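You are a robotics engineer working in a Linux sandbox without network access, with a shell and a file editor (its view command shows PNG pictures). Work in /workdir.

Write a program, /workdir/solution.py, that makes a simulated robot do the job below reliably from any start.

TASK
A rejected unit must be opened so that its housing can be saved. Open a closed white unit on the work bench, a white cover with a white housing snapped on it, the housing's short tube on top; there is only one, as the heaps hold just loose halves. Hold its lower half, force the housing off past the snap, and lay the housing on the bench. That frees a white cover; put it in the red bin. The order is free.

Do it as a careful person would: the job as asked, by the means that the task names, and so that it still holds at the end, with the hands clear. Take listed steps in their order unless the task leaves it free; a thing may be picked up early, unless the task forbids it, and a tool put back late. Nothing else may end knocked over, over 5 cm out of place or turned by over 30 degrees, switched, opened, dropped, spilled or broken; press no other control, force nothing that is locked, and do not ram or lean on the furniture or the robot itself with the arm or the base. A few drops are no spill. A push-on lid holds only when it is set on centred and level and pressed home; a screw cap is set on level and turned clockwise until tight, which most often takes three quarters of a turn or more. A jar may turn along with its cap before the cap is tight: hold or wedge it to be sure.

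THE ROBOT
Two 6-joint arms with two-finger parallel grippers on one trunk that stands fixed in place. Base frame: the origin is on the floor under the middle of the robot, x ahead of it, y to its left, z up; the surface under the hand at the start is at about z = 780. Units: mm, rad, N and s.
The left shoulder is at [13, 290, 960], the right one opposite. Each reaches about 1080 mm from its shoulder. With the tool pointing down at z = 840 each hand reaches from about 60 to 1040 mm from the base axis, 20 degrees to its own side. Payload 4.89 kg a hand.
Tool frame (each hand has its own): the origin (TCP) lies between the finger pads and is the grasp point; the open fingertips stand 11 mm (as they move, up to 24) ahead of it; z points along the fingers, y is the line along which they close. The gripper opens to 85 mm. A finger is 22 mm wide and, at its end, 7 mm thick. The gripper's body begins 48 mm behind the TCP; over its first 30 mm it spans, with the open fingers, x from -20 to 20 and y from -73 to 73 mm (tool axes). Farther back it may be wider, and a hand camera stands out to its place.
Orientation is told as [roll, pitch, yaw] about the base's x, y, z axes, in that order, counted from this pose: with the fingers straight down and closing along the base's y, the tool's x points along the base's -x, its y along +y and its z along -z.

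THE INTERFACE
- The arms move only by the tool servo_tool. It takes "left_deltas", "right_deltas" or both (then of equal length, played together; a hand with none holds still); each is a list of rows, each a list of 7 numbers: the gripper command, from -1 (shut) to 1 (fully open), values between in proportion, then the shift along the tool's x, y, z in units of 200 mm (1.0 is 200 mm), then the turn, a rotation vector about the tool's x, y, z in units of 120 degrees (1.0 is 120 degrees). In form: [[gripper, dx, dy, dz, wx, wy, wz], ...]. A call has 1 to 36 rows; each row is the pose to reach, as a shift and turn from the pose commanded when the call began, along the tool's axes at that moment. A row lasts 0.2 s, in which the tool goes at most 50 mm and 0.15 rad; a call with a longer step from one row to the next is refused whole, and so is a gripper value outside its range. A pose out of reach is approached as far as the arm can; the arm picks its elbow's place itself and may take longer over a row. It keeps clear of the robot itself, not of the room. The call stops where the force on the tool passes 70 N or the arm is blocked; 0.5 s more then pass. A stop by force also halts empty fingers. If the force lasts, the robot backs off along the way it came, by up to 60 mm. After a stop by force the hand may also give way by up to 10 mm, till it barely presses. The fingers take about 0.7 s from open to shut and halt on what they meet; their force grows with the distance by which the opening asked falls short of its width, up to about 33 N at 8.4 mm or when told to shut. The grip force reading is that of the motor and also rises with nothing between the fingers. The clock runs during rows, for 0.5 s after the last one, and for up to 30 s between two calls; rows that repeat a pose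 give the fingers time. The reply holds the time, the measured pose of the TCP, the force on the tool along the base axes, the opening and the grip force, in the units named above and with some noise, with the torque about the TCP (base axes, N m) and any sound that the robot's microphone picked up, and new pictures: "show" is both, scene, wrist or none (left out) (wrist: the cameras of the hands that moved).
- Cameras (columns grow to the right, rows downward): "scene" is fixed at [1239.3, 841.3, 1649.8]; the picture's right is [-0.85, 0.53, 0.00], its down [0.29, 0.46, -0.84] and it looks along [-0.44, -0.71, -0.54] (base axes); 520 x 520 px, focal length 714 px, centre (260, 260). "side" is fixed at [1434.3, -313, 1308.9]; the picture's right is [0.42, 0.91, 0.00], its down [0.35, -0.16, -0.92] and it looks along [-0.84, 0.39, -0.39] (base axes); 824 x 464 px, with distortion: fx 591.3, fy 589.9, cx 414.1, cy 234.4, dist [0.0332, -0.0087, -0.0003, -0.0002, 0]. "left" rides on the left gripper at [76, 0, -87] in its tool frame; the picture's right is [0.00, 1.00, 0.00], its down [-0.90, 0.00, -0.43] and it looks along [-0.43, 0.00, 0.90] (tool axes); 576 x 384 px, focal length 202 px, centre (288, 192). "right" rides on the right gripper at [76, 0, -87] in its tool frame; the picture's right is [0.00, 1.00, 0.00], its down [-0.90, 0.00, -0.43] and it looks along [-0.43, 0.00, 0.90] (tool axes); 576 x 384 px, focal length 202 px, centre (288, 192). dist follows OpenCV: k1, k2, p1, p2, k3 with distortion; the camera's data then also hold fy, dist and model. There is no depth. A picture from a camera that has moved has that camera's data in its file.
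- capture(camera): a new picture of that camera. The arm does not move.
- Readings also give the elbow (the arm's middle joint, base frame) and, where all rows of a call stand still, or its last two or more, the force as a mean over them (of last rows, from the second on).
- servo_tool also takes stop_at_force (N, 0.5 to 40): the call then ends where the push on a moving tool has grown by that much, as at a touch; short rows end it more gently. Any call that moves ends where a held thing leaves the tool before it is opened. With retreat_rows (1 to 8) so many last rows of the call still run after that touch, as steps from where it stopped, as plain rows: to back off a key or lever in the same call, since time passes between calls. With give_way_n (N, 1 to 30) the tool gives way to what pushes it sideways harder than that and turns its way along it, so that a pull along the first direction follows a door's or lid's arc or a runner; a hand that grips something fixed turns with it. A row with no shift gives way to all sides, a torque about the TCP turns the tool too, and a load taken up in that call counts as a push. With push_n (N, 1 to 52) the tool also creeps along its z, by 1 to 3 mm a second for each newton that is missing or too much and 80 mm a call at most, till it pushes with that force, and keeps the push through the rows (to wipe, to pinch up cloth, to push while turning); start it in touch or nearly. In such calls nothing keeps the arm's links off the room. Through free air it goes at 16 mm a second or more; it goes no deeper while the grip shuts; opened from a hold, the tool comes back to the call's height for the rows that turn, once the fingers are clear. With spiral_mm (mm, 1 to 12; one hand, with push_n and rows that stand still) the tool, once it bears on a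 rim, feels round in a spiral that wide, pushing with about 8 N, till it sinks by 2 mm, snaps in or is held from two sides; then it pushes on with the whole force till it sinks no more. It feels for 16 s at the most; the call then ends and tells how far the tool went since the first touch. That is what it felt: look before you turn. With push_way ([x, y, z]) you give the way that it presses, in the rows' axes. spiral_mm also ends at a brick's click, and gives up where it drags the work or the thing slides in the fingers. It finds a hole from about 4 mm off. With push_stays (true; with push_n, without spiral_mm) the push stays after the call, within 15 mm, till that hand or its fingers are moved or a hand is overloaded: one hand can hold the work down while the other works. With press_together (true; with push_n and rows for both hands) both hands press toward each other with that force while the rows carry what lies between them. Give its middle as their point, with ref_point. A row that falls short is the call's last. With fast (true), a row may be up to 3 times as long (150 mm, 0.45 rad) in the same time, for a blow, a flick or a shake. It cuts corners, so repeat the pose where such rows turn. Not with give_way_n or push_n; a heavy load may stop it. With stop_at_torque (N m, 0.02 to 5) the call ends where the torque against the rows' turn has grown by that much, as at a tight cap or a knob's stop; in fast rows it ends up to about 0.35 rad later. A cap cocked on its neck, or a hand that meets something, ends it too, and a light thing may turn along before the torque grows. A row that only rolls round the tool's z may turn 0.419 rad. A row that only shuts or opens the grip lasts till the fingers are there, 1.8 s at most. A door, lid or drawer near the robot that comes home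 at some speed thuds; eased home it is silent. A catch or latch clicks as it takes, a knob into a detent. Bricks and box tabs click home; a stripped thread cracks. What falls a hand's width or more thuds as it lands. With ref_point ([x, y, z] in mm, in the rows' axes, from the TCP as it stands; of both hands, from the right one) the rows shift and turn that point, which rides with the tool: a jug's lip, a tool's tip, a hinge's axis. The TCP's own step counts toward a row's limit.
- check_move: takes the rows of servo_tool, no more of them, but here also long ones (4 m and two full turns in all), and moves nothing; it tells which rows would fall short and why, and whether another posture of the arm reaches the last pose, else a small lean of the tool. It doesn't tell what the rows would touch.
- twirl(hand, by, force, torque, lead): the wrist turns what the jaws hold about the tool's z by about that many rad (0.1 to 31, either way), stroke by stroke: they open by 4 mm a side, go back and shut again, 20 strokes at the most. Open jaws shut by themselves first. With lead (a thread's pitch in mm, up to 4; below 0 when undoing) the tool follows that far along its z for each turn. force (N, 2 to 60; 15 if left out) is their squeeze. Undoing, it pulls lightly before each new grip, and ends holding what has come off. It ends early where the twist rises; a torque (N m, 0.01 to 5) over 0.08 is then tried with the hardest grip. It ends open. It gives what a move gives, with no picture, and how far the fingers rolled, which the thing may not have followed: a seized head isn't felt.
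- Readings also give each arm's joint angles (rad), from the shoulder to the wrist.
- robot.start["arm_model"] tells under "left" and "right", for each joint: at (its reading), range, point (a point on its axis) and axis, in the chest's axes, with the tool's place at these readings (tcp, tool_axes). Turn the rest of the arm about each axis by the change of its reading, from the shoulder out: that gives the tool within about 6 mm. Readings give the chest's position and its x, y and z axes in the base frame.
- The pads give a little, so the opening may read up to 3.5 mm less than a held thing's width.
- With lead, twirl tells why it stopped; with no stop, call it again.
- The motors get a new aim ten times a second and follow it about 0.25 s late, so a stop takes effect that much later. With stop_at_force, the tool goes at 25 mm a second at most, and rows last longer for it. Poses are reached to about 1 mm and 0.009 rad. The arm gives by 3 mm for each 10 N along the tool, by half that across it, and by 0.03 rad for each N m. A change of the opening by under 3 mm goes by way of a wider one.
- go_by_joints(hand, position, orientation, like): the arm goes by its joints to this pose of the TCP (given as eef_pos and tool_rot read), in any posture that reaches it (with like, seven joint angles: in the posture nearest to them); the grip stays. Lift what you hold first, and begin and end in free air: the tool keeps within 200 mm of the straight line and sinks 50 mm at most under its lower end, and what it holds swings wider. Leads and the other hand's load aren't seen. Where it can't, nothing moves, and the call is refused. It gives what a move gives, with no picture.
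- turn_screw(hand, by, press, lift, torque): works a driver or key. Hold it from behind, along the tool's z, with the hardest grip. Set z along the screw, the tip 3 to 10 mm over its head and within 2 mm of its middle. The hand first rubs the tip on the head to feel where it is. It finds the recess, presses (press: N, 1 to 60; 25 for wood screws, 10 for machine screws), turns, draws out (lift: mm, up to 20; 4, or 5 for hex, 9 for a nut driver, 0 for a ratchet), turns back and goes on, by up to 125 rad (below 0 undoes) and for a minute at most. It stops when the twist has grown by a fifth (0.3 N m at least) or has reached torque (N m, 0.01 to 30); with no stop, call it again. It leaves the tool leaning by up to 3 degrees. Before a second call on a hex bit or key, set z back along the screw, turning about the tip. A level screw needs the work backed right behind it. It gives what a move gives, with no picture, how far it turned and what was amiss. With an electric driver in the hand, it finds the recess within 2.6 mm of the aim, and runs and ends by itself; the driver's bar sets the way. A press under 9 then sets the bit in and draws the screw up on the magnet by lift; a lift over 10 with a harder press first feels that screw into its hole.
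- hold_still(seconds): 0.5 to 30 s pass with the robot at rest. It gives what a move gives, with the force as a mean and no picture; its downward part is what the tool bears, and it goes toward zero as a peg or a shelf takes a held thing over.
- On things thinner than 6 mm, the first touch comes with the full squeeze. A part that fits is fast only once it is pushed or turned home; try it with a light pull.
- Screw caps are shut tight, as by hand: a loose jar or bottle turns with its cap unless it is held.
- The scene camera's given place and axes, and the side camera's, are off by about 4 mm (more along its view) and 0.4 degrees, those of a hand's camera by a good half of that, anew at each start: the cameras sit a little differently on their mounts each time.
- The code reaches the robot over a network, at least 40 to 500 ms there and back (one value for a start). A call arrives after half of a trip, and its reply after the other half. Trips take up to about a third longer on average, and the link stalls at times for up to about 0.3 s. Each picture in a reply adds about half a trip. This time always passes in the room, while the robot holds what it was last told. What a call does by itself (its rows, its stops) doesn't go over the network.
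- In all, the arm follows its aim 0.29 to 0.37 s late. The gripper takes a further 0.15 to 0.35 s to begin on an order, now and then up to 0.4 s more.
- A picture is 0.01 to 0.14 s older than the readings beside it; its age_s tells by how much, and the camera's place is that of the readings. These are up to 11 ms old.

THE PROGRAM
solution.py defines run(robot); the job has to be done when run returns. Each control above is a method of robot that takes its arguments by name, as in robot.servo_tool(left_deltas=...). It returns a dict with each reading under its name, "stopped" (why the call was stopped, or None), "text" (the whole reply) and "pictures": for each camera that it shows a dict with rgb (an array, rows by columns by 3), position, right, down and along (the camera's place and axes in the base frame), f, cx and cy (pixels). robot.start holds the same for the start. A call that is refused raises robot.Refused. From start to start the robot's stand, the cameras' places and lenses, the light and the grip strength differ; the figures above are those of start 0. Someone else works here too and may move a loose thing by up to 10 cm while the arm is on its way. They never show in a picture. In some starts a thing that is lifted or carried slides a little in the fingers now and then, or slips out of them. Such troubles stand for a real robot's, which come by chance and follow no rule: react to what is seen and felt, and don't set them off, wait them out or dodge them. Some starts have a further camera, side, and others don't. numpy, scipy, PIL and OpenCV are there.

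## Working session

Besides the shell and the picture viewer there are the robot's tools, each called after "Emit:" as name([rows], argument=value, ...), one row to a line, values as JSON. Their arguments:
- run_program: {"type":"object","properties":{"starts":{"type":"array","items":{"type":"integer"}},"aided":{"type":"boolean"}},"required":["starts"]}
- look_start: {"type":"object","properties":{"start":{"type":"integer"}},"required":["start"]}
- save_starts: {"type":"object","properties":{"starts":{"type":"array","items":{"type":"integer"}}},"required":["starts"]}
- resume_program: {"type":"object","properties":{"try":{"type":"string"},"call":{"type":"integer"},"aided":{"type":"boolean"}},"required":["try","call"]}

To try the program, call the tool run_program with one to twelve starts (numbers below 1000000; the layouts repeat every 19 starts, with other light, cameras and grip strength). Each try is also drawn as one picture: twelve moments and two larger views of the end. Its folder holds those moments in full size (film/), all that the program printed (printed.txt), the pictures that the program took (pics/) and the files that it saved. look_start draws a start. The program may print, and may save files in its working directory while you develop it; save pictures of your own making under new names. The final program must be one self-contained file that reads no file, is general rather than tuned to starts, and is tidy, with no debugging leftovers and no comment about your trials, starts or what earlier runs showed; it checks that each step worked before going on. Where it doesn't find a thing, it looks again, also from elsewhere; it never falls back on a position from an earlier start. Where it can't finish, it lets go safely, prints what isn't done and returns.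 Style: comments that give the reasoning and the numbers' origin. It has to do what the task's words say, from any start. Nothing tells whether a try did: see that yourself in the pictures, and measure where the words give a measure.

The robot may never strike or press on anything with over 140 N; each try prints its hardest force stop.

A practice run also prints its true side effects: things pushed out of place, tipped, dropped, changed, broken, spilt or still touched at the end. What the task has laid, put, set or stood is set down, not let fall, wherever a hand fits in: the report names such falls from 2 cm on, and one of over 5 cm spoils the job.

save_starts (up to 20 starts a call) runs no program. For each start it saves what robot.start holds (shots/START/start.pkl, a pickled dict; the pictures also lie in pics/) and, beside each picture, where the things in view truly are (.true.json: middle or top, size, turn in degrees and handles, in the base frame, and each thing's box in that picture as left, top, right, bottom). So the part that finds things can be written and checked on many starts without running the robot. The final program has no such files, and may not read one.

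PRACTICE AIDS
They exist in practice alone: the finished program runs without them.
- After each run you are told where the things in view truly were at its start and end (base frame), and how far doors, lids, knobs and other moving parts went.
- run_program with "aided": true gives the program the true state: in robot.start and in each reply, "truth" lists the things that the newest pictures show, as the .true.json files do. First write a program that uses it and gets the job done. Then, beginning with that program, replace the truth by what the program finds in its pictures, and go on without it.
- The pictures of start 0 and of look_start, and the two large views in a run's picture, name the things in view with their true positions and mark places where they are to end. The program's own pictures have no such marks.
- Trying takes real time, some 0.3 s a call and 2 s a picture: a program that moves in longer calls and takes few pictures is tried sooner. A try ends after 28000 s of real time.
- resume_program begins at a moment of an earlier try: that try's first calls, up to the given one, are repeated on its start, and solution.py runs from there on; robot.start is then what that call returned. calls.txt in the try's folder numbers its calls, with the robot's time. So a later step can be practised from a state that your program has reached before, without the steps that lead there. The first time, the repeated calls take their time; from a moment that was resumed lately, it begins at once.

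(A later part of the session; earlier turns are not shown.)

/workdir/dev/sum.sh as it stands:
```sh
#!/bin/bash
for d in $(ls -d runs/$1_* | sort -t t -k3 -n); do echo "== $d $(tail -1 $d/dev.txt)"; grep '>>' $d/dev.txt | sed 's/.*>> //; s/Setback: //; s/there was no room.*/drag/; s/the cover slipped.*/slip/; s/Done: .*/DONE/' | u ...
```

```bash
cd /workdir; dev/sum.sh 040; for s in 110 113 46 31 5; do echo "== $s"; grep -E ' step|miss|>>|lost' runs/040_start$s/dev.txt | cut -c1-150 | sed 's/L \[[^]]*\] //' | head -14; done
```

```text
== runs/040_start5 time 227.9
 the unit sits badly in the fingers; taking it afresh; DONE;
== runs/040_start31 time 225.3
 the snap didn't give; slip x2; something is in the left hand's way; DONE;
== runs/040_start46 time 382.9
 the snap didn't give; slip; the unit slipped out of the right hand; the unit slipped out of the left hand; the unit is not to be seen x8; Not done: opening the unit, laying the housing on the bench, putting the cover in the red bin;
== runs/040_start50 time 137.2
 DONE;
== runs/040_start108 time 125.1
 DONE;
== runs/040_start109 time 128.0
 DONE;
== runs/040_start110 time 184.4
 the snap didn't give; DONE;
== runs/040_start113 time 157.5
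 the snap didn't give; DONE;
== 110
 61.7 miss 0.1 tcp [ -0.1   9.4 -46.6]
 63.3  step R [ 0.7  3.  -2.5] T [ 1. -5. -1.] open 64.1 25.5 grip 20.6 d [ -0.5 -40.4  28.1] None
 65.0  step R [ 2.4  7.6 -7.9] T [-11.  -4.  -5.] open 64.1 25.5 grip 21.2 d [ -0.4 -40.5  28.1] None
 66.6  step R [  0.7   9.9 -11. ] T [-20.   5.  -1.] open 64.1 25.5 grip 20.8 d [ -0.3 -41.7  28.6] None
 68.3  step R [  0.6   8.7 -10.6] T [-16.  -1.   3.] open 64.1 25.5 grip 21.1 d [ -0.5 -45.5  31.6] None
 70.1  step R [-1.8 -3.3  0.1] T [-2. -5. -2.] open 64.1 25.5 grip 21.0 d [ -0.3 -45.1  31.7] None
 72.0 >> Setback: the snap didn't give
102.9 miss 1.5 tcp [  0.    8.6 -46.7]
104.5  step R [ 1.5  3.  -3.2] T [-4. -3.  1.] open 64.0 25.5 grip 20.6 d [ -0.6 -45.1  28.1] None
106.2  step R [ 2.1  8.4 -6.4] T [-6.  3.  1.] open 64.0 25.5 grip 20.4 d [ -0.5 -45.4  27.7] None
107.8  step R [-0.6 -0.7  0.2] T [ 2. -1.  4.] open 64.0 25.5 grip 21.1 d [ -1.  -82.5  58.3] pop
184.4 >> Done: housing on the bench, cover in the red bin.
== 113
 55.2 miss 5.1 tcp [  0.2   9.1 -47.5]
 56.5  step R [-0.5  4.2 -3.2] T [-2. -1. -1.] open 64.0 25.8 grip 20.9 d [  0.1 -44.   27.5] None
 57.8  step R [-1.3  8.4 -6.5] T [-9.  7.  3.] open 64.0 25.8 grip 20.6 d [ -0.2 -43.9  27.6] None
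 59.1  step R [  1.8  12.3 -10.5] T [-17.  -2.   1.] open 64.0 25.8 grip 20.6 d [ -0.3 -44.4  27.5] None
 60.4  step R [  1.3   9.9 -10.6] T [-19.   0.   0.] open 64.0 25.8 grip 20.8 d [ -0.2 -48.1  31.4] None
 61.9  step R [-1.9 -3.2 -0.1] T [-5. -4. -5.] open 64.0 25.8 grip 20.0 d [  0.2 -48.3  31.2] None
 63.7 >> Setback: the snap didn't give
 90.9 miss 4.7 tcp [  0.9   9.2 -47.5]
 92.2  step R [ 1.2  3.6 -3.1] T [ 3.  0. -3.] open 64.0 25.8 grip 19.9 d [  0.9 -47.9  30.5] None
 93.6  step R [ 1.2  7.7 -7. ] T [-11.  -1.   0.] open 64.0 25.8 grip 20.2 d [  0.7 -47.9  30.6] None
 94.9  step R [-0.3 -0.6 -0. ] T [ 2.  0. -3.] open 64.0 25.8 grip 21.1 d [ -1.1 -79.8  65.3] pop
157.5 >> Done: housing on the bench, cover in the red bin.
== 46
 55.7 miss 0.9 tcp [ -0.8   9.2 -47.3]
 57.0  step R [ 3.1  4.1 -3.2] T [  4.   8. -15.] open 64.1 25.9 grip 20.8 d [  0.1 -40.4  27.1] None
 58.3  step R [ 2.6  8.  -6.9] T [-10.   8.  -6.] open 64.1 25.9 grip 20.7 d [  0.2 -41.1  27.3] None
 59.7  step R [  2.6  10.2 -10.2] T [-15.   4.   5.] open 64.1 25.9 grip 20.9 d [  0.3 -41.9  27.6] None
 61.0  step R [  0.4   8.2 -10.6] T [-18.   2.   5.] open 64.1 25.9 grip 20.9 d [  0.6 -44.7  29.8] None
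 62.3  step R [-0.2 -2.1 -2.7] T [-11.  -8.   2.] open 64.1 25.9 grip 20.6 d [  0.2 -44.1  29.5] None
 64.0 >> Setback: the snap didn't give
 89.0 miss 0.1 tcp [ -1.9   9.1 -46.5]
 90.3  step R [ 3.6  5.1 -3.8] T [  1.  -2. -12.] open 63.9 25.9 grip 20.7 d [  0.3 -43.6  27. ] None
 91.7  step R [ 1.7  8.8 -6.3] T [-14.   7.  -6.] open 63.9 25.9 grip 20.6 d [  0.5 -43.7  27. ] None
 92.9 lost {'cover': array([512.6,  15.1, 829.7])} stopped in row 3 (left hand): the held thing left the tool; the commanded pose is now the measured 
 92.9  step R [-2.3 -1.4 -2.1] T [0. 0. 3.] open 0.0 25.9 grip 3.6 d [  0.8 -78.2  57.3] None
 94.8 >> Setback: the cover slipped out of the left hand
124.2 miss -0.6 tcp [ -0.5   9.1 -46.8]
== 31
 50.7 miss 0.1 tcp [ -0.3   9.6 -46.9]
 52.0  step R [ 1.6  4.2 -4. ] T [ 3.  0. -1.] open 64.2 25.6 grip 22.7 d [ -0.1 -41.7  28.7] None
 53.2  step R [ 0.6  8.7 -6.3] T [-8.  7.  3.] open 64.2 25.6 grip 22.7 d [ -0.1 -41.6  28.8] None
 54.4  step R [  1.6  11.2 -10.5] T [-21.   7.  -1.] open 64.2 25.6 grip 22.9 d [ -0.3 -41.8  28.7] None
 55.7  step R [  0.7   9.5 -10.5] T [-17.   3.   4.] open 64.2 25.6 grip 22.1 d [  0.  -46.1  32.4] None
 57.1  step R [ 0.  -1.8 -1.7] T [ -3. -13.   1.] open 64.2 25.6 grip 22.0 d [ -0.1 -46.   32. ] None
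 58.6 >> Setback: the snap didn't give
 80.3 miss 1.0 tcp [ -0.1   9.6 -46.6]
 81.6  step R [ 2.4  4.5 -4.5] T [-6. -1. -2.] open 64.1 25.6 grip 23.3 d [ -0.6 -45.5  30.3] None
 82.8  step R [ 2.8  9.2 -7.6] T [-9.  4.  0.] open 64.1 25.6 grip 23.0 d [ -0.4 -45.9  30.8] None
 84.1  step R [-0.5 -0.6 -0.2] T [0. 0. 3.] open 64.1 25.6 grip 22.6 d [  2.  -81.8  63.3] pop
109.0 lost {'cover': array([557.6, 102.1, 908.6])} stopped in row 4 (left hand): the held thing left the tool; the commanded pose is now the measured 
109.0 >> Setback: the cover slipped out of the left hand
139.0 lost {'cover': array([567.8, 249.8, 892.9])} stopped in row 1 (left hand): the held thing left the tool; the commanded pose is now the measured 
== 5
 71.2 >> Setback: the unit sits badly in the fingers; taking it afresh
143.0 miss 4.2 tcp [  0.3   9.1 -46.5]
144.7  step R [ 0.9  3.6 -4.6] T [-3.  0.  1.] open 63.8 25.8 grip 24.7 d [  0.6 -39.6  28.7] None
146.5  step R [ 0.6 10.1 -8.2] T [-13.   2.   7.] open 63.8 25.8 grip 25.0 d [  0.2 -39.7  28.4] None
148.2  step R [-0.1 -0.2 -0.2] T [ 4.  1. -1.] open 63.8 25.8 grip 24.6 d [  0.2 -48.2  38.1] pop
227.9 >> Done: housing on the bench, cover in the red bin.
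```

```bash
cd /workdir; sed -n '/^124.2/,$p' runs/040_start46/dev.txt | cut -c1-200 | head -30; grep -n "check_hold" runs/040_start46/dev.txt
```

```text
124.2 fingers left 64.1
124.2 miss -0.6 tcp [ -0.5   9.1 -46.8]
125.5  step R [ 2.2  5.5 -3.5] L [-2.  -5.8  3.3] T [-1.  3. -1.] open 64.1 25.9 grip 20.2 d [  0.8 -47.5  39.6] None
126.8  step R [ 1.5  8.1 -8.3] L [-1.9 -8.2  7.8] T [-12.  -1.  -5.] open 64.1 25.9 grip 21.2 d [  0.7 -48.4  39.5] None
127.9 lost {'unit': array([494.4, -17.3, 870.2])} stopped in row 3 (right hand): the held thing left the tool; the commanded pose is now the measured one
127.9  step R [-2.  -2.4 -0.1] L [ 0.8  1.3 -0.2] T [-1.  0. -3.] open 64.1 0.1 grip 20.3 d [  1.2 -69.1  61.4] None
127.9 >> Setback: the unit slipped out of the right hand
132.1 lost {'unit': array([490.5,  89.5, 857.1])} stopped in row 6 (left hand): the held thing left the tool; the commanded pose is now the measured one
132.1 >> Setback: the unit slipped out of the left hand
165.7 >> Setback: the unit is not to be seen
192.9 >> Setback: the unit is not to be seen
224.6 >> Setback: the unit is not to be seen
257.4 >> Setback: the unit is not to be seen
286.3 >> Setback: the unit is not to be seen
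316.4 >> Setback: the unit is not to be seen
347.0 >> Setback: the unit is not to be seen
376.7 >> Setback: the unit is not to be seen
382.9 >> Not done: opening the unit, laying the housing on the bench, putting the cover in the red bin
time 382.9
10: 38.9 check_hold right True off [-2.7 -1.4 -1.4] rot [ 0.7  2.7 -1.7]
20: 71.7 check_hold right True off [-0.8 -1.6  1.8] rot [ 0.7  0.5 -2.7]
29:102.7 check_hold right True off [ 2.4 -1.8 11.5] rot [ 1.8 -6.2 -4.7]
31:105.8 check_hold right True off [ 2.5 -2.2 11.7] rot [ 1.7 -6.3 -4.7]
```

View /workdir/runs/040_start46/film.png

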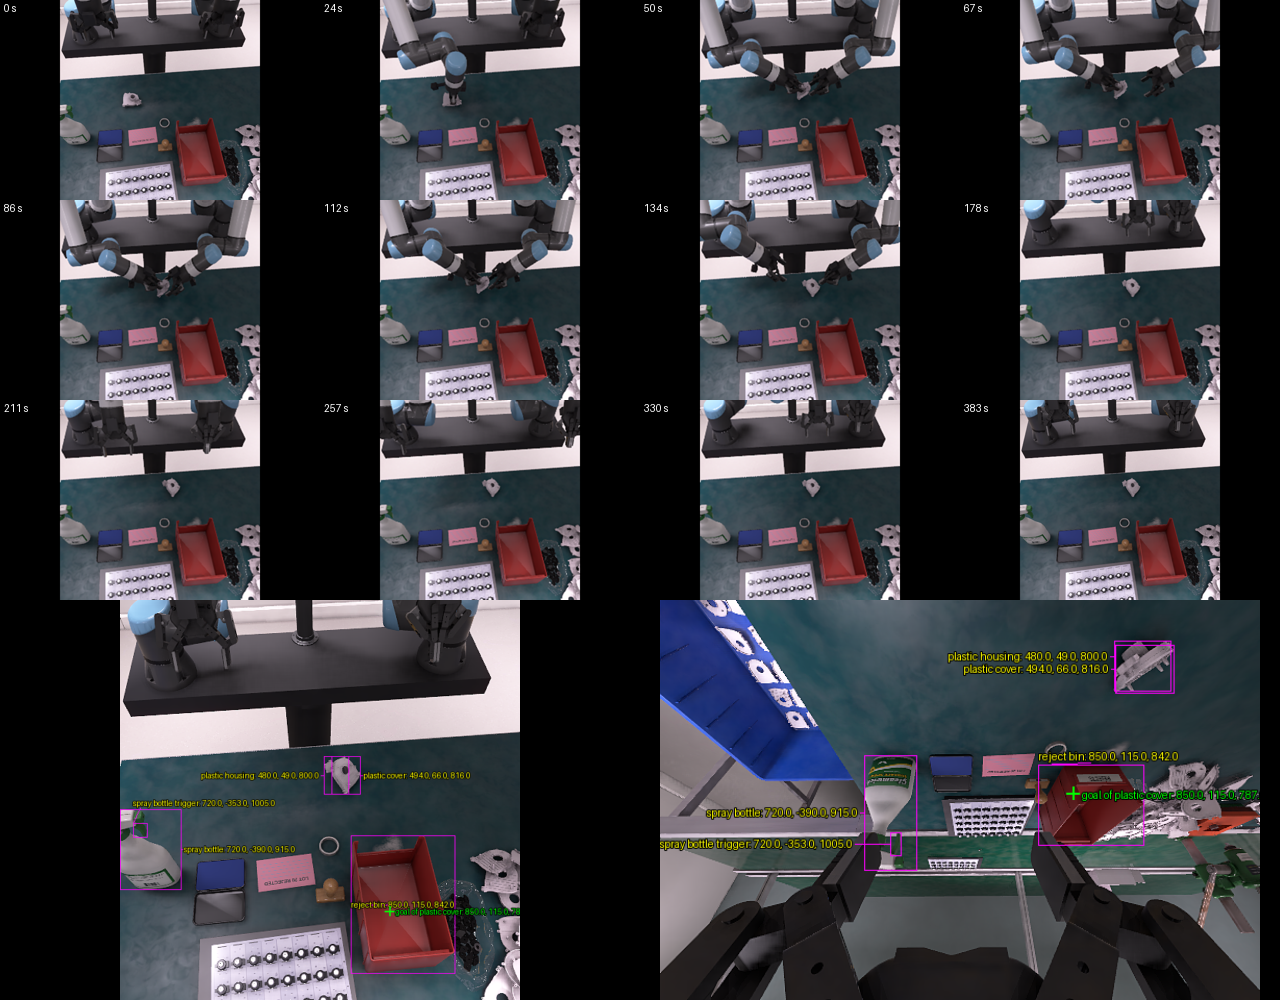

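```bash
cd /workdir && ls dev && wc -l dev/p*.py && cat dev/p6_job.py
```

```text
ba.py
chaos.py
chaos1.py
dragtest.py
e1.py
e2.py
e3.py
e4.py
e5.py
e6.py
exp1.py
exp2.py
exp3.py
exp4.py
exp5.py
fault.py
fault1.py
final_a.py
holderr.py
lib.py
mk.sh
mont.py
ov.py
p1_geo.py
p2_shape.py
p3_see.py
p4_old.py
p4_room.py
p5_arms.py
p6_job.py
p6_old.py
pv.py
rect.py
rel.py
rel1.py
resume.py
sum.sh
t1.py
t10.py
t11.py
t12.py
t13.py
t14.py
t15.py
t16.py
t17.py
t18.py
t19.py
t2.py
t20.py
t21.py
t22.py
t23.py
t24.py
t25.py
t3.py
t4.py
t5.py
t6.py
t7.py
t8.py
t9.py
tail.py
tri.py
v1.py
views.pkl
vs.py
   91 dev/p1_geo.py
  132 dev/p2_shape.py
  151 dev/p3_see.py
  145 dev/p4_old.py
  190 dev/p4_room.py
  139 dev/p5_arms.py
  586 dev/p6_job.py
  455 dev/p6_old.py
   19 dev/pv.py
 1908 total


# ---------------------------------------------------------------- the job

# Tool poses in the part frame.
# On the tube: the fingertips reach 22 mm down it, 3 mm short of the deck, and
# the camera is over the wavy end, from where it sees most of the housing.
TUBE_GRIP = pose(axes(-Z, -Y), [0, 0, 1.5])
# On the rim: from the round end, with the tips 2 mm short of the boss.  The
# 22 mm pads lie beneath the seam, with their upper edge 1.5 mm under it, so they
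# bear on the cover alone.
PAD = 11.0
RIM_GRIP = pose(axes(-Y, -Z), [0, SIDE_END + 2 + fingertips(WIDTH), SEAM - 1.5 - PAD])
# These two grips are at right angles.  With the unit tipped by 45 degrees both
# hands slant down to it, each from its own side, and clear the bench.
TIPPED = axes([0, -1, 1], X)
WORK_HEIGHT = BENCH + 88    # of the mouth: the unit's lowest corner is 64 mm below it
# For a look over the bench the tool leans forward, so that the fingers hide
# less.  Hands wait at the first outlook, above the tallest things on the bench.
LOOKING = turn(Y, -30) @ DOWN
OUTLOOKS = [(440, 230), (560, 160), (380, 160), (540, 330)]
HIGH = BENCH + 350
MATCH = 0.42        # agreement of a part in full view is 0.45 to 0.7, of other things under 0.37
OVER_LIP = BIN_LIP + 35     # the cover passes this high, as it may slide or swing lower on the way
SNAP = 20.0         # the snap gives by this pull
SNAP_LIMIT = 35.0   # and is never pulled harder than this


class Job(Arms):
    def __init__(self, robot):
        super().__init__(robot)
        self.opened = self.housing_laid = self.cover_binned = False
        self.map = self.first_map = None    # the bench as last seen, and before any part was moved
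        self.bin = None                     # its pose
        self.pinch_shift = np.zeros(3)      # what missed pinches have taught, in the part frame
        self.grip_slid = False              # in the last pull

    def steps_left(self):
        """The steps that can be taken next, first one that empties a hand.  Each
        begins with whatever is in the hands, and is done or raises a Setback."""
        if not self.opened:
            return [self.open_unit]
        housing = [] if self.housing_laid else [self.lay_housing]
        cover = [] if self.cover_binned else [self.bin_cover]
        return housing + cover if "right" in self.load else cover + housing

    def open_unit(self):
        """Both hands take the unit, one by each half, and pull it apart."""
        self.part_hands()
        if "right" not in self.load:
            self.pick_up(UNIT, "right")
        self.force_apart()

    def lay_housing(self):
        """Set the housing on the bench, and see that it lies there."""
        self.part_hands()
        if "right" not in self.load:
            self.pick_up(HOUSING, "right")
        at = self.set_down("right", y=-110)     # out of the left hand's way
        at = self.find_again(HOUSING, "right", at)
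        for bench_map in (self.first_map, self.map):
            bench_map.mark(apply(at, HOUSING.middle)[:2], 55, free=False)
        del self.lost[HOUSING]
        self.housing_laid = True

    def bin_cover(self):
        """Set the cover in the bin, and see that it lies there."""
        self.part_hands()
        if "left" not in self.load and not self.cover_in_bin():
            self.topple_cover()
            self.pick_up(COVER, "left")
        if "left" in self.load:
            self.put_in_bin()
            if not self.cover_in_bin():
                raise Setback("the cover is not to be seen in the bin")
        self.cover_binned = True

    # ------------------------------------------------------------ finding

    def stand_back(self, hands=HANDS, outlook=OUTLOOKS[0]):
        """Take the hands up and out of the way, each to its own side."""
        x, y = outlook
        goals = {hand: pose(LOOKING, [x, y if hand == "left" else -y, HIGH]) for hand in hands}
        if any(gap(self.tool(hand), goal)[0] > 20 for hand, goal in goals.items()):
            for hand in hands:
                self.rise(hand, BENCH + 190)
            self.go(**goals)

    def surveys(self, hand, near=None):
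        """Pictures of the bench, each time from another place: from where the
        hands are, if that is high enough, from the outlooks and from above the
        given point."""
        if min(self.tool(h)[2, 3] for h in HANDS) > HIGH + 20:
            yield [self.look(h) for h in HANDS]
        for outlook in OUTLOOKS:
            self.stand_back(outlook=outlook)
            yield [self.look(h) for h in HANDS]
            if near is not None and outlook == OUTLOOKS[0]:
                self.go(**{hand: pose(LOOKING, [min(near[0], 800) - 130, near[1], BENCH + 250])})
                yield [self.look(hand)]

    @staticmethod
    def fit_lying(shape, views, xy):
        """The shape's best pose on the bench within 20 mm of xy, and its agreement.
        A cover on its back looks just like an upright one sunk 12 mm into the
        bench, so the fit that stays on the bench is preferred."""
        shifts = grid(range(-20, 21, 5), range(-20, 21, 5), [0])
        fits = [search(shape, views, [shape.resting(up, yaw, xy) for yaw in range(0, 360, 15)], shifts, keep=4)
                for up in shape.rests]
        return max(fits, key=lambda f: f[1] - 0.015 * abs(apply(f[0], shape.points)[:, 2].min() - BENCH))

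    def recognise(self, shape, views, spots):
        """The part's pose at that one of these spots which shows it best, or None.
        The two halves have one outline, so the other must fit worse."""
        other = {COVER: HOUSING, HOUSING: COVER}.get(shape)
        for at, score in sorted((self.fit_lying(shape, views, xy) for xy in spots), key=lambda f: -f[1]):
            if score > MATCH and (other is None or score > self.fit_lying(other, views, apply(at, shape.middle))[1]):
                return at
        return None

    def find(self, shape, hand):
        """The part's pose on the bench.  So that a loose half is never taken for
        one that has slipped, that is sought only near where it fell, and only
        where nothing white lay before."""
        near, all_views = self.lost.get(shape), []
        for views in self.surveys(hand, near):
            all_views += views
            self.map = BenchMap(all_views)
            spots = self.map.white_spots()
            if near is not None:
                spots = [xy for xy in spots
                         if np.linalg.norm(xy - near[:2]) < 300 and self.first_map.whiteness(xy) < 0.5]
            at = self.recognise(shape, views, spots[:4])
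            if at is not None:
                self.map.mark(apply(at, shape.middle)[:2], 60 if shape is COVER else 70, free=True)
                self.first_map = self.first_map or copy.deepcopy(self.map)
                return at
        raise Setback(f"the {shape.name} is not to be seen")

    def find_again(self, shape, hand, at):
        """Its pose from close by, wherever it may have been moved meanwhile."""
        view, middle = self.look(hand), apply(at, shape.middle)[:2]
        spots = [xy for xy in BenchMap([view]).white_spots() if 15 < np.linalg.norm(xy - middle) < 150]
        fit = self.recognise(shape, [view], [middle] + spots[:2])
        if fit is None:
            raise Setback(f"the {shape.name} is no longer where it was")
        # The camera may be some 5 mm off along its view; the bench's height is surer.
        height = apply(fit, shape.points)[:, 2].min() - BENCH
        return shifted(fit, view.axes[:, 2] / -view.axes[2, 2] * np.clip(height, -6, 6))

    def check_hold(self, hand, views):
        """See how the part sits in the fingers.  It may have slid along the
        pads or swung between them, and the round tube may have spun."""
        load, tool = self.load[hand], self.tool(hand)
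        pads = pose(position=[0, 0, 10])
        turns = grid(range(-32, 33, 8), [-10, 0, 10]) if hand == "right" else grid(range(-96, 97, 8), [0])
        guesses = [tool @ pads @ pose(turn(Y, swing) @ turn(Z, spin)) @ inverse(pads) @ load.in_hand
                   for swing, spin in turns]
        shifts = grid(range(-12, 13, 3), [0], range(-6, 16, 3)) @ tool[:3, :3].T
        at, score = search(load.shape, views, guesses, shifts)
        # In the hand's shade a part scores less than in full view.  But the cover
        # has little shape, and a wrong pose of it may score as much.
        seen = score > (MATCH if load.shape is COVER else 0.25)
        if seen:
            load.in_hand = inverse(tool) @ at
        return seen

    # ------------------------------------------------------------ picking up and setting down

    def tube_grasp(self, at):
        """The grasp on the tube.  A wrist at its limit may take it a little turned."""
        for spin in (0, -15, 15):
            grasp = at @ TUBE_GRIP @ pose(turn(Z, spin))
            if self.reaches("right", grasp):
                return grasp
        raise Setback("the tube is out of reach")

    def flats_grasp(self, at):
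        """The grasp on a cover that lies on the bench, or None if there is no room
        for it: upright, across the flat sides and clear of the boss, the tips
        just off the bench.  Only with its camera over the round end will the
        hand fit into the bin."""
        x, y, _ = apply(at, [0, SIDE_END + 5 + PAD, SOLE])
        for spin in (0, -7, 7, -13, 13):    # the wrist misses 20 degrees of the circle
            grasp = pose(turn(Z, spin) @ axes(-Z, at[:3, 1]), [x, y, BENCH + 0.5 + fingertips(WIDTH)])
            room = room_by_bin(apply(inverse(self.bin) @ grasp, hand_points(WIDTH + 16)))
            if room > 8 and self.reaches("left", grasp):
                return grasp
        return None

    def hover(self, shape, hand, at):
        """Look down on the part, and follow it till it is where it was last seen."""
        for _ in range(4):
            if shape is COVER:      # with the fingers above the bin's walls
                place = np.r_[apply(at, [0, 0, SOLE])[:2], BENCH + BIN_TOP[2] + 25]
                goals = [pose(turn(Z, spin) @ axes(-Z, at[:3, 1]), place) for spin in (0, -20, 20)]
                self.go(left=next((goal for goal in goals if self.reaches(hand, goal)), goals[0]))
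            else:
                self.go(right=self.tube_grasp(at) @ pose(position=-70 * Z))
            before, at = at, self.find_again(shape, hand, at)
            distance, spin = gap(before, at)
            if distance < 12 and spin < 10:
                break
        return at

    def pick_up(self, shape, hand):
        """Find the part and lift it; the opening tells whether the fingers have
        it.  On their way down they clear the tube by 11 mm a side, the cover by 8."""
        width, wide_open = (WIDTH, WIDTH + 16) if shape is COVER else (TUBE, TUBE + 22)
        for laden in list(self.load):
            self.set_down(laden)
        self.fingers(hand, 85)
        at = self.find(shape, hand)
        self.stand_back([h for h in HANDS if h != hand and self.tool(h)[2, 3] < HIGH - 30])
        self.fingers(hand, wide_open)
        at = self.hover(shape, hand, at)
        grasp = self.flats_grasp(at) if shape is COVER else self.tube_grasp(at)
        if grasp is None:
            self.drag_clear(at)
            raise Setback("there was no room to take the cover; it has been slid into the open")
        try:
            self.go(**{hand: grasp @ pose(position=-45 * Z)})
            self.creep(hand, grasp, slack=4)
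            if abs(self.fingers(hand, 0) - width) > 2:
                raise Setback(f"the fingers missed the {shape.name}")
        except Setback:
            self.fingers(hand, wide_open)
            self.draw_back(hand, 70)
            if shape is COVER and self.map.read(self.map.room(), apply(at, shape.middle)[:2]) < 75:
                self.drag_clear(self.hover(shape, hand, at))
            raise
        self.load[hand] = Load(shape, inverse(self.tool(hand)) @ at, self.opening(hand))
        self.lost.pop(shape, None)
        self.go(step=15.0, **{hand: shifted(self.tool(hand), 30 * Z)})

    def drag_clear(self, at):
        """Slide a cover that lies too close to something into the open.  The shut
        fingers lean that way, so that their leading edge hooks into its hole."""
        hole = apply(at, [0, 0, SEAM if at[2, 2] > 0 else SOLE])
        way = self.map.way_out(apply(at, COVER.middle)[:2], 110)
        hooks = []
        for veer, camera in grid([0, -25, 25, -50, 50], [1, -1]):
            ahead = turn(Z, veer) @ unit(way)
            rotation = axes(-Z - 0.45 * ahead, camera * ahead)
            hook = pose(rotation, hole + 2 * ahead - rotation @ [camera * PAD, 0, fingertips(0)])
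            room = room_by_bin(apply(inverse(self.bin) @ hook, hand_points(0)))
            if self.reaches("left", shifted(hook, 100 * Z), hook):
                hooks.append((min(room, 15) - 0.05 * abs(veer) - camera, hook))
        if not hooks:
            raise Setback("the cover is out of reach")
        hook = max(hooks, key=lambda h: h[0])[1]
        self.fingers("left", 0)
        self.go(left=shifted(hook, 125 * Z))
        self.go(step=20.0, left=shifted(hook, 30 * Z))
        try:
            touched = self.go(step=2.0, touch=3.0, left=shifted(hook, (BENCH - 4 - hole[2]) * Z))
            if touched and self.tool("left")[2, 3] < hook[2, 3] + 12:   # higher, it is on something else
                self.lost[COVER] = hole + way
                self.go(step=5.0, push=4.0, left=shifted(self.tool("left"), way))
        finally:
            self.rise("left", BENCH + 150)

    def lowest(self, hand):
        """The height of the held part's lowest point."""
        return apply(self.held(hand), self.load[hand].shape.points)[:, 2].min()

    def lower_onto(self, hand, level):
        """Lower the held part by feel, and press it down lightly so that it
        stands when it is let go.  Tells whether that is within 15 mm of the
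        level: the part may have slid unseen, or a finger may land first."""
        def with_part_at(height):
            return {hand: shifted(self.tool(hand), (height - self.lowest(hand)) * Z)}

        if self.lowest(hand) > level + 35 and self.go(step=10.0, touch=5.0, **with_part_at(level + 25)):
< truncated lines 353-370 >
...eck_hold(hand, [self.look(hand)])
                rest = shape.resting(shape.rests[0], heading(self.held(hand)), xy)
                goal = shifted(rest, 30 * Z) @ inverse(self.load[hand].in_hand)
            else:
                goal = shifted(self.tool(hand), np.r_[xy - apply(self.held(hand), shape.middle)[:2], 0])
            self.go(step=25.0, **{hand: goal})
            if self.lower_onto(hand, BENCH):
                at = self.held(hand)
                self.fingers(hand, min(self.opening(hand) + 22, 85))
                self.lost[shape] = apply(at, shape.middle)
                self.draw_back(hand, 70)
                return at
            self.go(step=15.0, **{hand: shifted(self.tool(hand), 30 * Z)})
        raise Setback(f"the {shape.name} doesn't come to rest on the bench")

    # ------------------------------------------------------------ opening the unit

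    def present(self):
        """Bring the unit to the tipped pose with the left hand facing it, and
        return its pose as both cameras see it."""
        # The low cameras stand some 130 mm to each side of the unit.
        x, y = self.map.clear_spot([self.held("right")[0, 3] - 20, 10], enough=90, span=130)
        aim = pose(TIPPED, [x, y - 20, WORK_HEIGHT])
        self.fingers("left", 46)
        self.go(step=25.0, right=aim @ inverse(self.load["right"].in_hand))
        if gap(self.tool("left"), aim @ RIM_GRIP)[0] > 200:
            self.go(left=aim @ pose(position=[0, 170, -10]) @ RIM_GRIP)
        self.go(left=aim @ pose(position=[0, 75, -10]) @ RIM_GRIP)
        for _ in range(3):
            seen = self.check_hold("right", [self.look(hand) for hand in HANDS])
            tips = apply(inverse(self.load["right"].in_hand), [0, 0, fingertips(TUBE)])
            if not seen or tips[2] > -9:    # too little of the tube is left between the pads
                break
            distance, spin = gap(self.held("right"), aim)
            if distance < 8 and spin < 6:
                return self.held("right")
            self.go(step=15.0, right=aim @ inverse(self.load["right"].in_hand))
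        self.draw_back("left", 100)
        self.stand_back(["left"])       # the right hand may have to lean far its way
        self.set_down("right")
        raise Setback("the unit sits badly in the fingers; taking it afresh")

    def pinch_cover(self, at):
        """Take the cover's rim with the left hand, and return the unit's pose as
        felt.  The rim is only 6 mm high, so half-open fingers first feel for the
        underside, between the round end and the pins."""
        def left(x, y, z):
            return at @ pose(RIM_GRIP[:3, :3], [x, y, z])

        under = SOLE - PAD
        self.go(left=left(0, 62, under - 6))
        self.creep("left", left(0, 32, under - 6))
        touched = self.go(step=1.5, touch=3.0, left=left(0, 32, under + 9))
        miss = (inverse(at) @ self.tool("left"))[2, 3] - under
        self.go(left=left(0, 32, under + miss - 4))
        if not touched or miss < -4:
            raise Setback("the cover's underside is not where it was seen")
        self.fingers("left", 80)
        self.creep("left", left(*(RIM_GRIP[:3, 3] + miss * Z + self.pinch_shift)))
        width = self.fingers("left", 0)
        if abs(width - WIDTH) > 1.5:
            # Too wide is on the boss; a little narrow, on the round end; else under the rim.
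            self.pinch_shift += 2 * (Y if width > WIDTH else -Y if width > 57 else Z)
            raise Setback("the fingers missed the cover's flat sides")
        return shifted(at, miss * at[:3, 2])

    def pull(self, n):
        """Draw the housing off along n, 4 mm at a time: the arms give, so that
        each step adds about 5 N.  Returns when the hands have come apart.
        A weak grip slides at 15 N, which is too little for a stiff snap.  For a
        moment it holds more, so after a slide the third step is a short tug."""
        def spread():
            return n @ (self.tool("right")[:3, 3] - self.tool("left")[:3, 3])

        first, slack = spread(), self.tool("right")
        tug, self.grip_slid = self.grip_slid, True      # also if a slip ends this pull
        for count in range(10):
            # Give way to side forces, which use up friction: two arms give 0.3 mm a newton.
            aside = 0.3 * np.cross(n, np.cross(self.now["right_mean force"], n))
            step = 40 if tug and count == 2 and not self.heard_pop else 4
            self.play({"right": [shifted(self.tool("right"), step * n + aside)] * 3})
            force, moved = -n @ self.now["right_mean force"], spread() - first
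            if moved > 6 and force < 2.5:
                return
            if not self.heard_pop and (force > SNAP_LIMIT or moved > 2):
                self.grip_slid = force < SNAP   # else the pads have been on both halves
                self.pinch_shift += 0.5 * Z if self.grip_slid else -Z
                break
        self.go(step=5.0, right=slack)
        raise Setback("the snap didn't give")

    def force_apart(self):
        """Open the unit.  However that ends, note what each hand now holds."""
        try:
            at = self.pinch_cover(self.present())
            self.load["left"] = Load(COVER, inverse(self.tool("left")) @ at, self.opening("left"))
            self.pull(at[:3, 2])
            self.opened = True
        finally:
            self.opened |= self.heard_pop
            if self.opened and "left" not in self.load:
                self.lost.setdefault(COVER, self.tool("right")[:3, 3])
            if self.opened and "right" in self.load:
                self.load["right"].shape = HOUSING
            elif self.opened:
                self.lost[HOUSING] = self.lost.pop(UNIT)
            elif "left" in self.load and "right" not in self.load:
                self.load["left"].shape = UNIT
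                del self.lost[UNIT]
            else:
                self.lost.pop(COVER, None)
                self.fingers("left", 85)

    def part_hands(self):
        """Where the hands have been working together, give each its own room."""
        if gap(self.tool("left"), self.tool("right"))[0] < 120:
            self.draw_back("right", 20 if "right" in self.load else 60)
            self.go(step=20.0, left=shifted(self.tool("left"), [0, 85, 10]))

    # ------------------------------------------------------------ the bin

    def see_bin(self):
        """Unless the bin's place is known, get it roughly from the waiting right
        hand or else in a survey."""
        self.stand_back(["right"])
        if self.bin is None:
            self.bin = find_bin([self.look("right")])
        surveys = self.surveys("left")
        while self.bin is None:
            views = next(surveys, None)
            if views is None:
                raise Setback("the red bin is not to be seen")
            self.bin = find_bin(views)

    def bin_has_moved(self, view):
        """Take the bin's place from a close picture, and tell whether it is
        another.  Two such pictures may differ by 12 mm."""
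        before, self.bin = self.bin, find_bin([view], self.bin)
        if self.bin is None:
            raise Setback("the bin is no longer where it was")
        distance, spin = gap(before, self.bin)
        return distance > 20 or spin > 6

    def plan_bin(self):
        """Left tool poses in the bin's frame, with the cover high enough to
        pass the front wall: before the bin, midway between its side walls, and
        over the place for the cover.  The jaws lie along the bin, where there is
        room for them.  The hand leans forward, to reach and to see, and away
        from its camera, to lift that over the side wall."""
        cover = apply(self.load["left"].in_hand, COVER.points[::5])
        points = np.vstack([hand_points(WIDTH + 12), cover])
        lift = (OVER_LIP - BIN_INSIDE[2]) * Z

        def best_shift(placed, xs):
            shift = max(grid(xs, range(-36, 37, 3), [0]),
                        key=lambda s: min(room_in_bin(placed + s), 25) - 0.05 * s[0] - 0.01 * abs(s[1]))
            return shift, room_in_bin(placed + shift)

        plans = []
        for side, forward, aside in grid([-1, 1], range(10, 51, 10), range(0, 21, 5)):
            tool = pose(turn(Y, -forward) @ turn(X, side * aside) @ axes(-Z, side * Y))
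            tool[2, 3] = BIN_INSIDE[2] - apply(tool, points)[:, 2].min()
            placed = apply(tool, points)
            shift, room = best_shift(placed + 5 * Z, range(-40, 11, 10))
            twist = abs(np.degrees(self.way("left", self.bin @ tool)[1][3]))
            if room > 0:
                entry = best_shift(placed + lift, shift[:1])[0]
                plans.append((0.1 * abs(forward - 20) + 0.02 * twist - min(room, 18),
                              shifted(tool, entry + lift), shifted(tool, shift + lift)))
        for _, entry, over in sorted(plans, key=lambda p: p[0]):
            gate = shifted(entry, -(BIN_TOP[0] + 115 + entry[0, 3]) * X)
            # With 15 mm to spare, as the bin's place is only roughly known.
            if self.reaches("left", *(self.bin @ p for p in (gate, shifted(over, 15 * X), shifted(over, -lift)))):
                return gate, entry, over
        raise Setback("the bin is out of reach")

    def put_in_bin(self):
        """Carry the cover in over the bin's low front wall and set it on the floor."""
        self.see_bin()
        self.rise("left", self.tool("left")[2, 3] + BENCH + OVER_LIP - self.lowest("left"))
        gate, entry, over = self.plan_bin()
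        for _ in range(4):      # till a look from there asks for no great change
            self.go(step=25.0, left=self.bin @ gate)
            view = self.look("left")
            self.check_hold("left", [view])
            self.bin_has_moved(view)
            gate, entry, over = self.plan_bin()
            distance, spin = gap(self.tool("left"), self.bin @ gate)
            if distance < 30 and spin < 15:
                break
        if max(gap(self.tool("left"), self.bin @ gate)) > 5:
            self.go(step=15.0, left=self.bin @ gate)
        self.go(step=20.0, left=self.bin @ entry)
        way_up = shifted(self.tool("left"), 60 * Z - 30 * X)
        try:
            if self.bin_has_moved(self.look("left")):
                raise Setback("the bin has been moved")
            if gap(self.tool("left"), self.bin @ over)[0] > 2:
                self.go(step=15.0, left=self.bin @ over)
            if not self.lower_onto("left", BENCH + BIN_INSIDE[2]):
                raise Setback("the hand met the bin before the cover reached its floor")
            self.lost[COVER] = apply(self.held("left"), COVER.middle)
            self.fingers("left", WIDTH + 12)
        finally:
            self.rise("left", BENCH + over[2, 3])
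            self.go(step=20.0, left=way_up)

    def lost_by_bin(self):
        """Whether the cover left the hand within about 100 mm of the bin's walls."""
        return np.linalg.norm(self.lost[COVER][:2] - self.bin[:2, 3]) < 220

    def cover_in_bin(self):
        """Look for the cover on the bin's floor, if it left the hand near it.
        A wall may hide it in one picture and glare may feign it in one, so two
        of three must agree."""
        self.see_bin()
        if not self.lost_by_bin():
            return False
        self.rise("left", BENCH + 200)
        self.fingers("left", 85)
        side = 1 if self.tool("left")[:3, 0] @ self.bin[:3, 1] > 0 else -1
        areas = []
        for x in (-180, -120, -60):
            goal = self.bin @ pose(turn(Y, -30) @ axes(-Z, side * Y), [x, -70 * side, 210])
            if self.reaches("left", goal):
                self.go(left=goal)
                view = self.look("left")
                self.bin_has_moved(view)
                areas.append(white_in_bin(view, self.bin))
        return sum(area > 2200 for area in areas) > len(areas) / 2     # half of the cover's area

    def topple_cover(self):
        """A cover that has fallen may lean on the bin's front wall.  Push its
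        foot in till its top stands above the wall, and rake that over."""
        if not self.lost_by_bin():
            return
        self.go(left=self.bin @ pose(LOOKING, [-250, 0, 210]))
        at, score = fit_leaning(self.look("left"), self.bin)
        if score < MATCH or abs(at[2, 2]) > 0.9:    # within 25 degrees of level it can be taken
            return
        points = apply(inverse(self.bin) @ at, COVER.points)
        foot, top = points[points[:, 2] < points[:, 2].min() + 15].mean(0), points[points[:, 2].argmax()]
        wall = -BIN_TOP[0]
        self.fingers("left", 0)
        if top[2] < BIN_LIP + 15:
            self.brush(LOOKING, [points[:, 0].min() - 25, foot[1], 9], [wall - 20, foot[1], 9])
        y = np.clip(top[1], -45, 45)    # between the side walls
        self.brush(axes(-Z, Y), [wall + 35, y, BIN_LIP + 2], [wall - 55, y, BIN_LIP + 2])

    def brush(self, rotation, start, end):
        """A light stroke of the shut fingertips, given in the bin's frame."""
        first, last = (self.bin @ pose(rotation, tips - rotation[:, 2] * fingertips(0)) for tips in (start, end))
        self.go(left=shifted(first, 90 * Z))
        try:
            self.creep("left", first)
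            self.go(step=5.0, touch=2.5, left=last)
        finally:
            self.draw_back("left", 110)

    # ------------------------------------------------------------ the end

    def let_go(self, hand):
        """Set the held part on a clear place, or else on whatever is below it."""
        try:
            self.set_down(hand)
        finally:
            if hand in self.load:
                self.lower_onto(hand, BENCH)
                self.fingers(hand, 85)
                self.draw_back(hand, 70)

    def leave(self):
        """Let go of whatever is still held, and take the hands clear."""
        for step in [self.part_hands] + [lambda h=h: self.let_go(h) for h in self.load] + [self.stand_back]:
            try:
                step()
            except (Setback, self.robot.Refused) as why:
                print("While leaving:", why)


def run(robot):
    """Take the steps till all are done, or till those left have failed too often."""
    job, patience = Job(robot), collections.defaultdict(lambda: 30)
    while steps := [step for step in job.steps_left() if patience[step] > 0]:
        try:
            steps[0]()
        except (Setback, robot.Refused) as why:
            print("Setback:", why)
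            # Ten tries a step.  A slip comes by chance, so it counts for less.
            patience[steps[0]] -= 1 if isinstance(why, Slip) else 3
    job.leave()
    steps = {"opening the unit": job.opened, "laying the housing on the bench": job.housing_laid,
             "putting the cover in the red bin": job.cover_binned}
    undone = [step for step, done in steps.items() if not done]
    print("Not done: " + ", ".join(undone) if undone else "Done: housing on the bench, cover in the red bin.")
```

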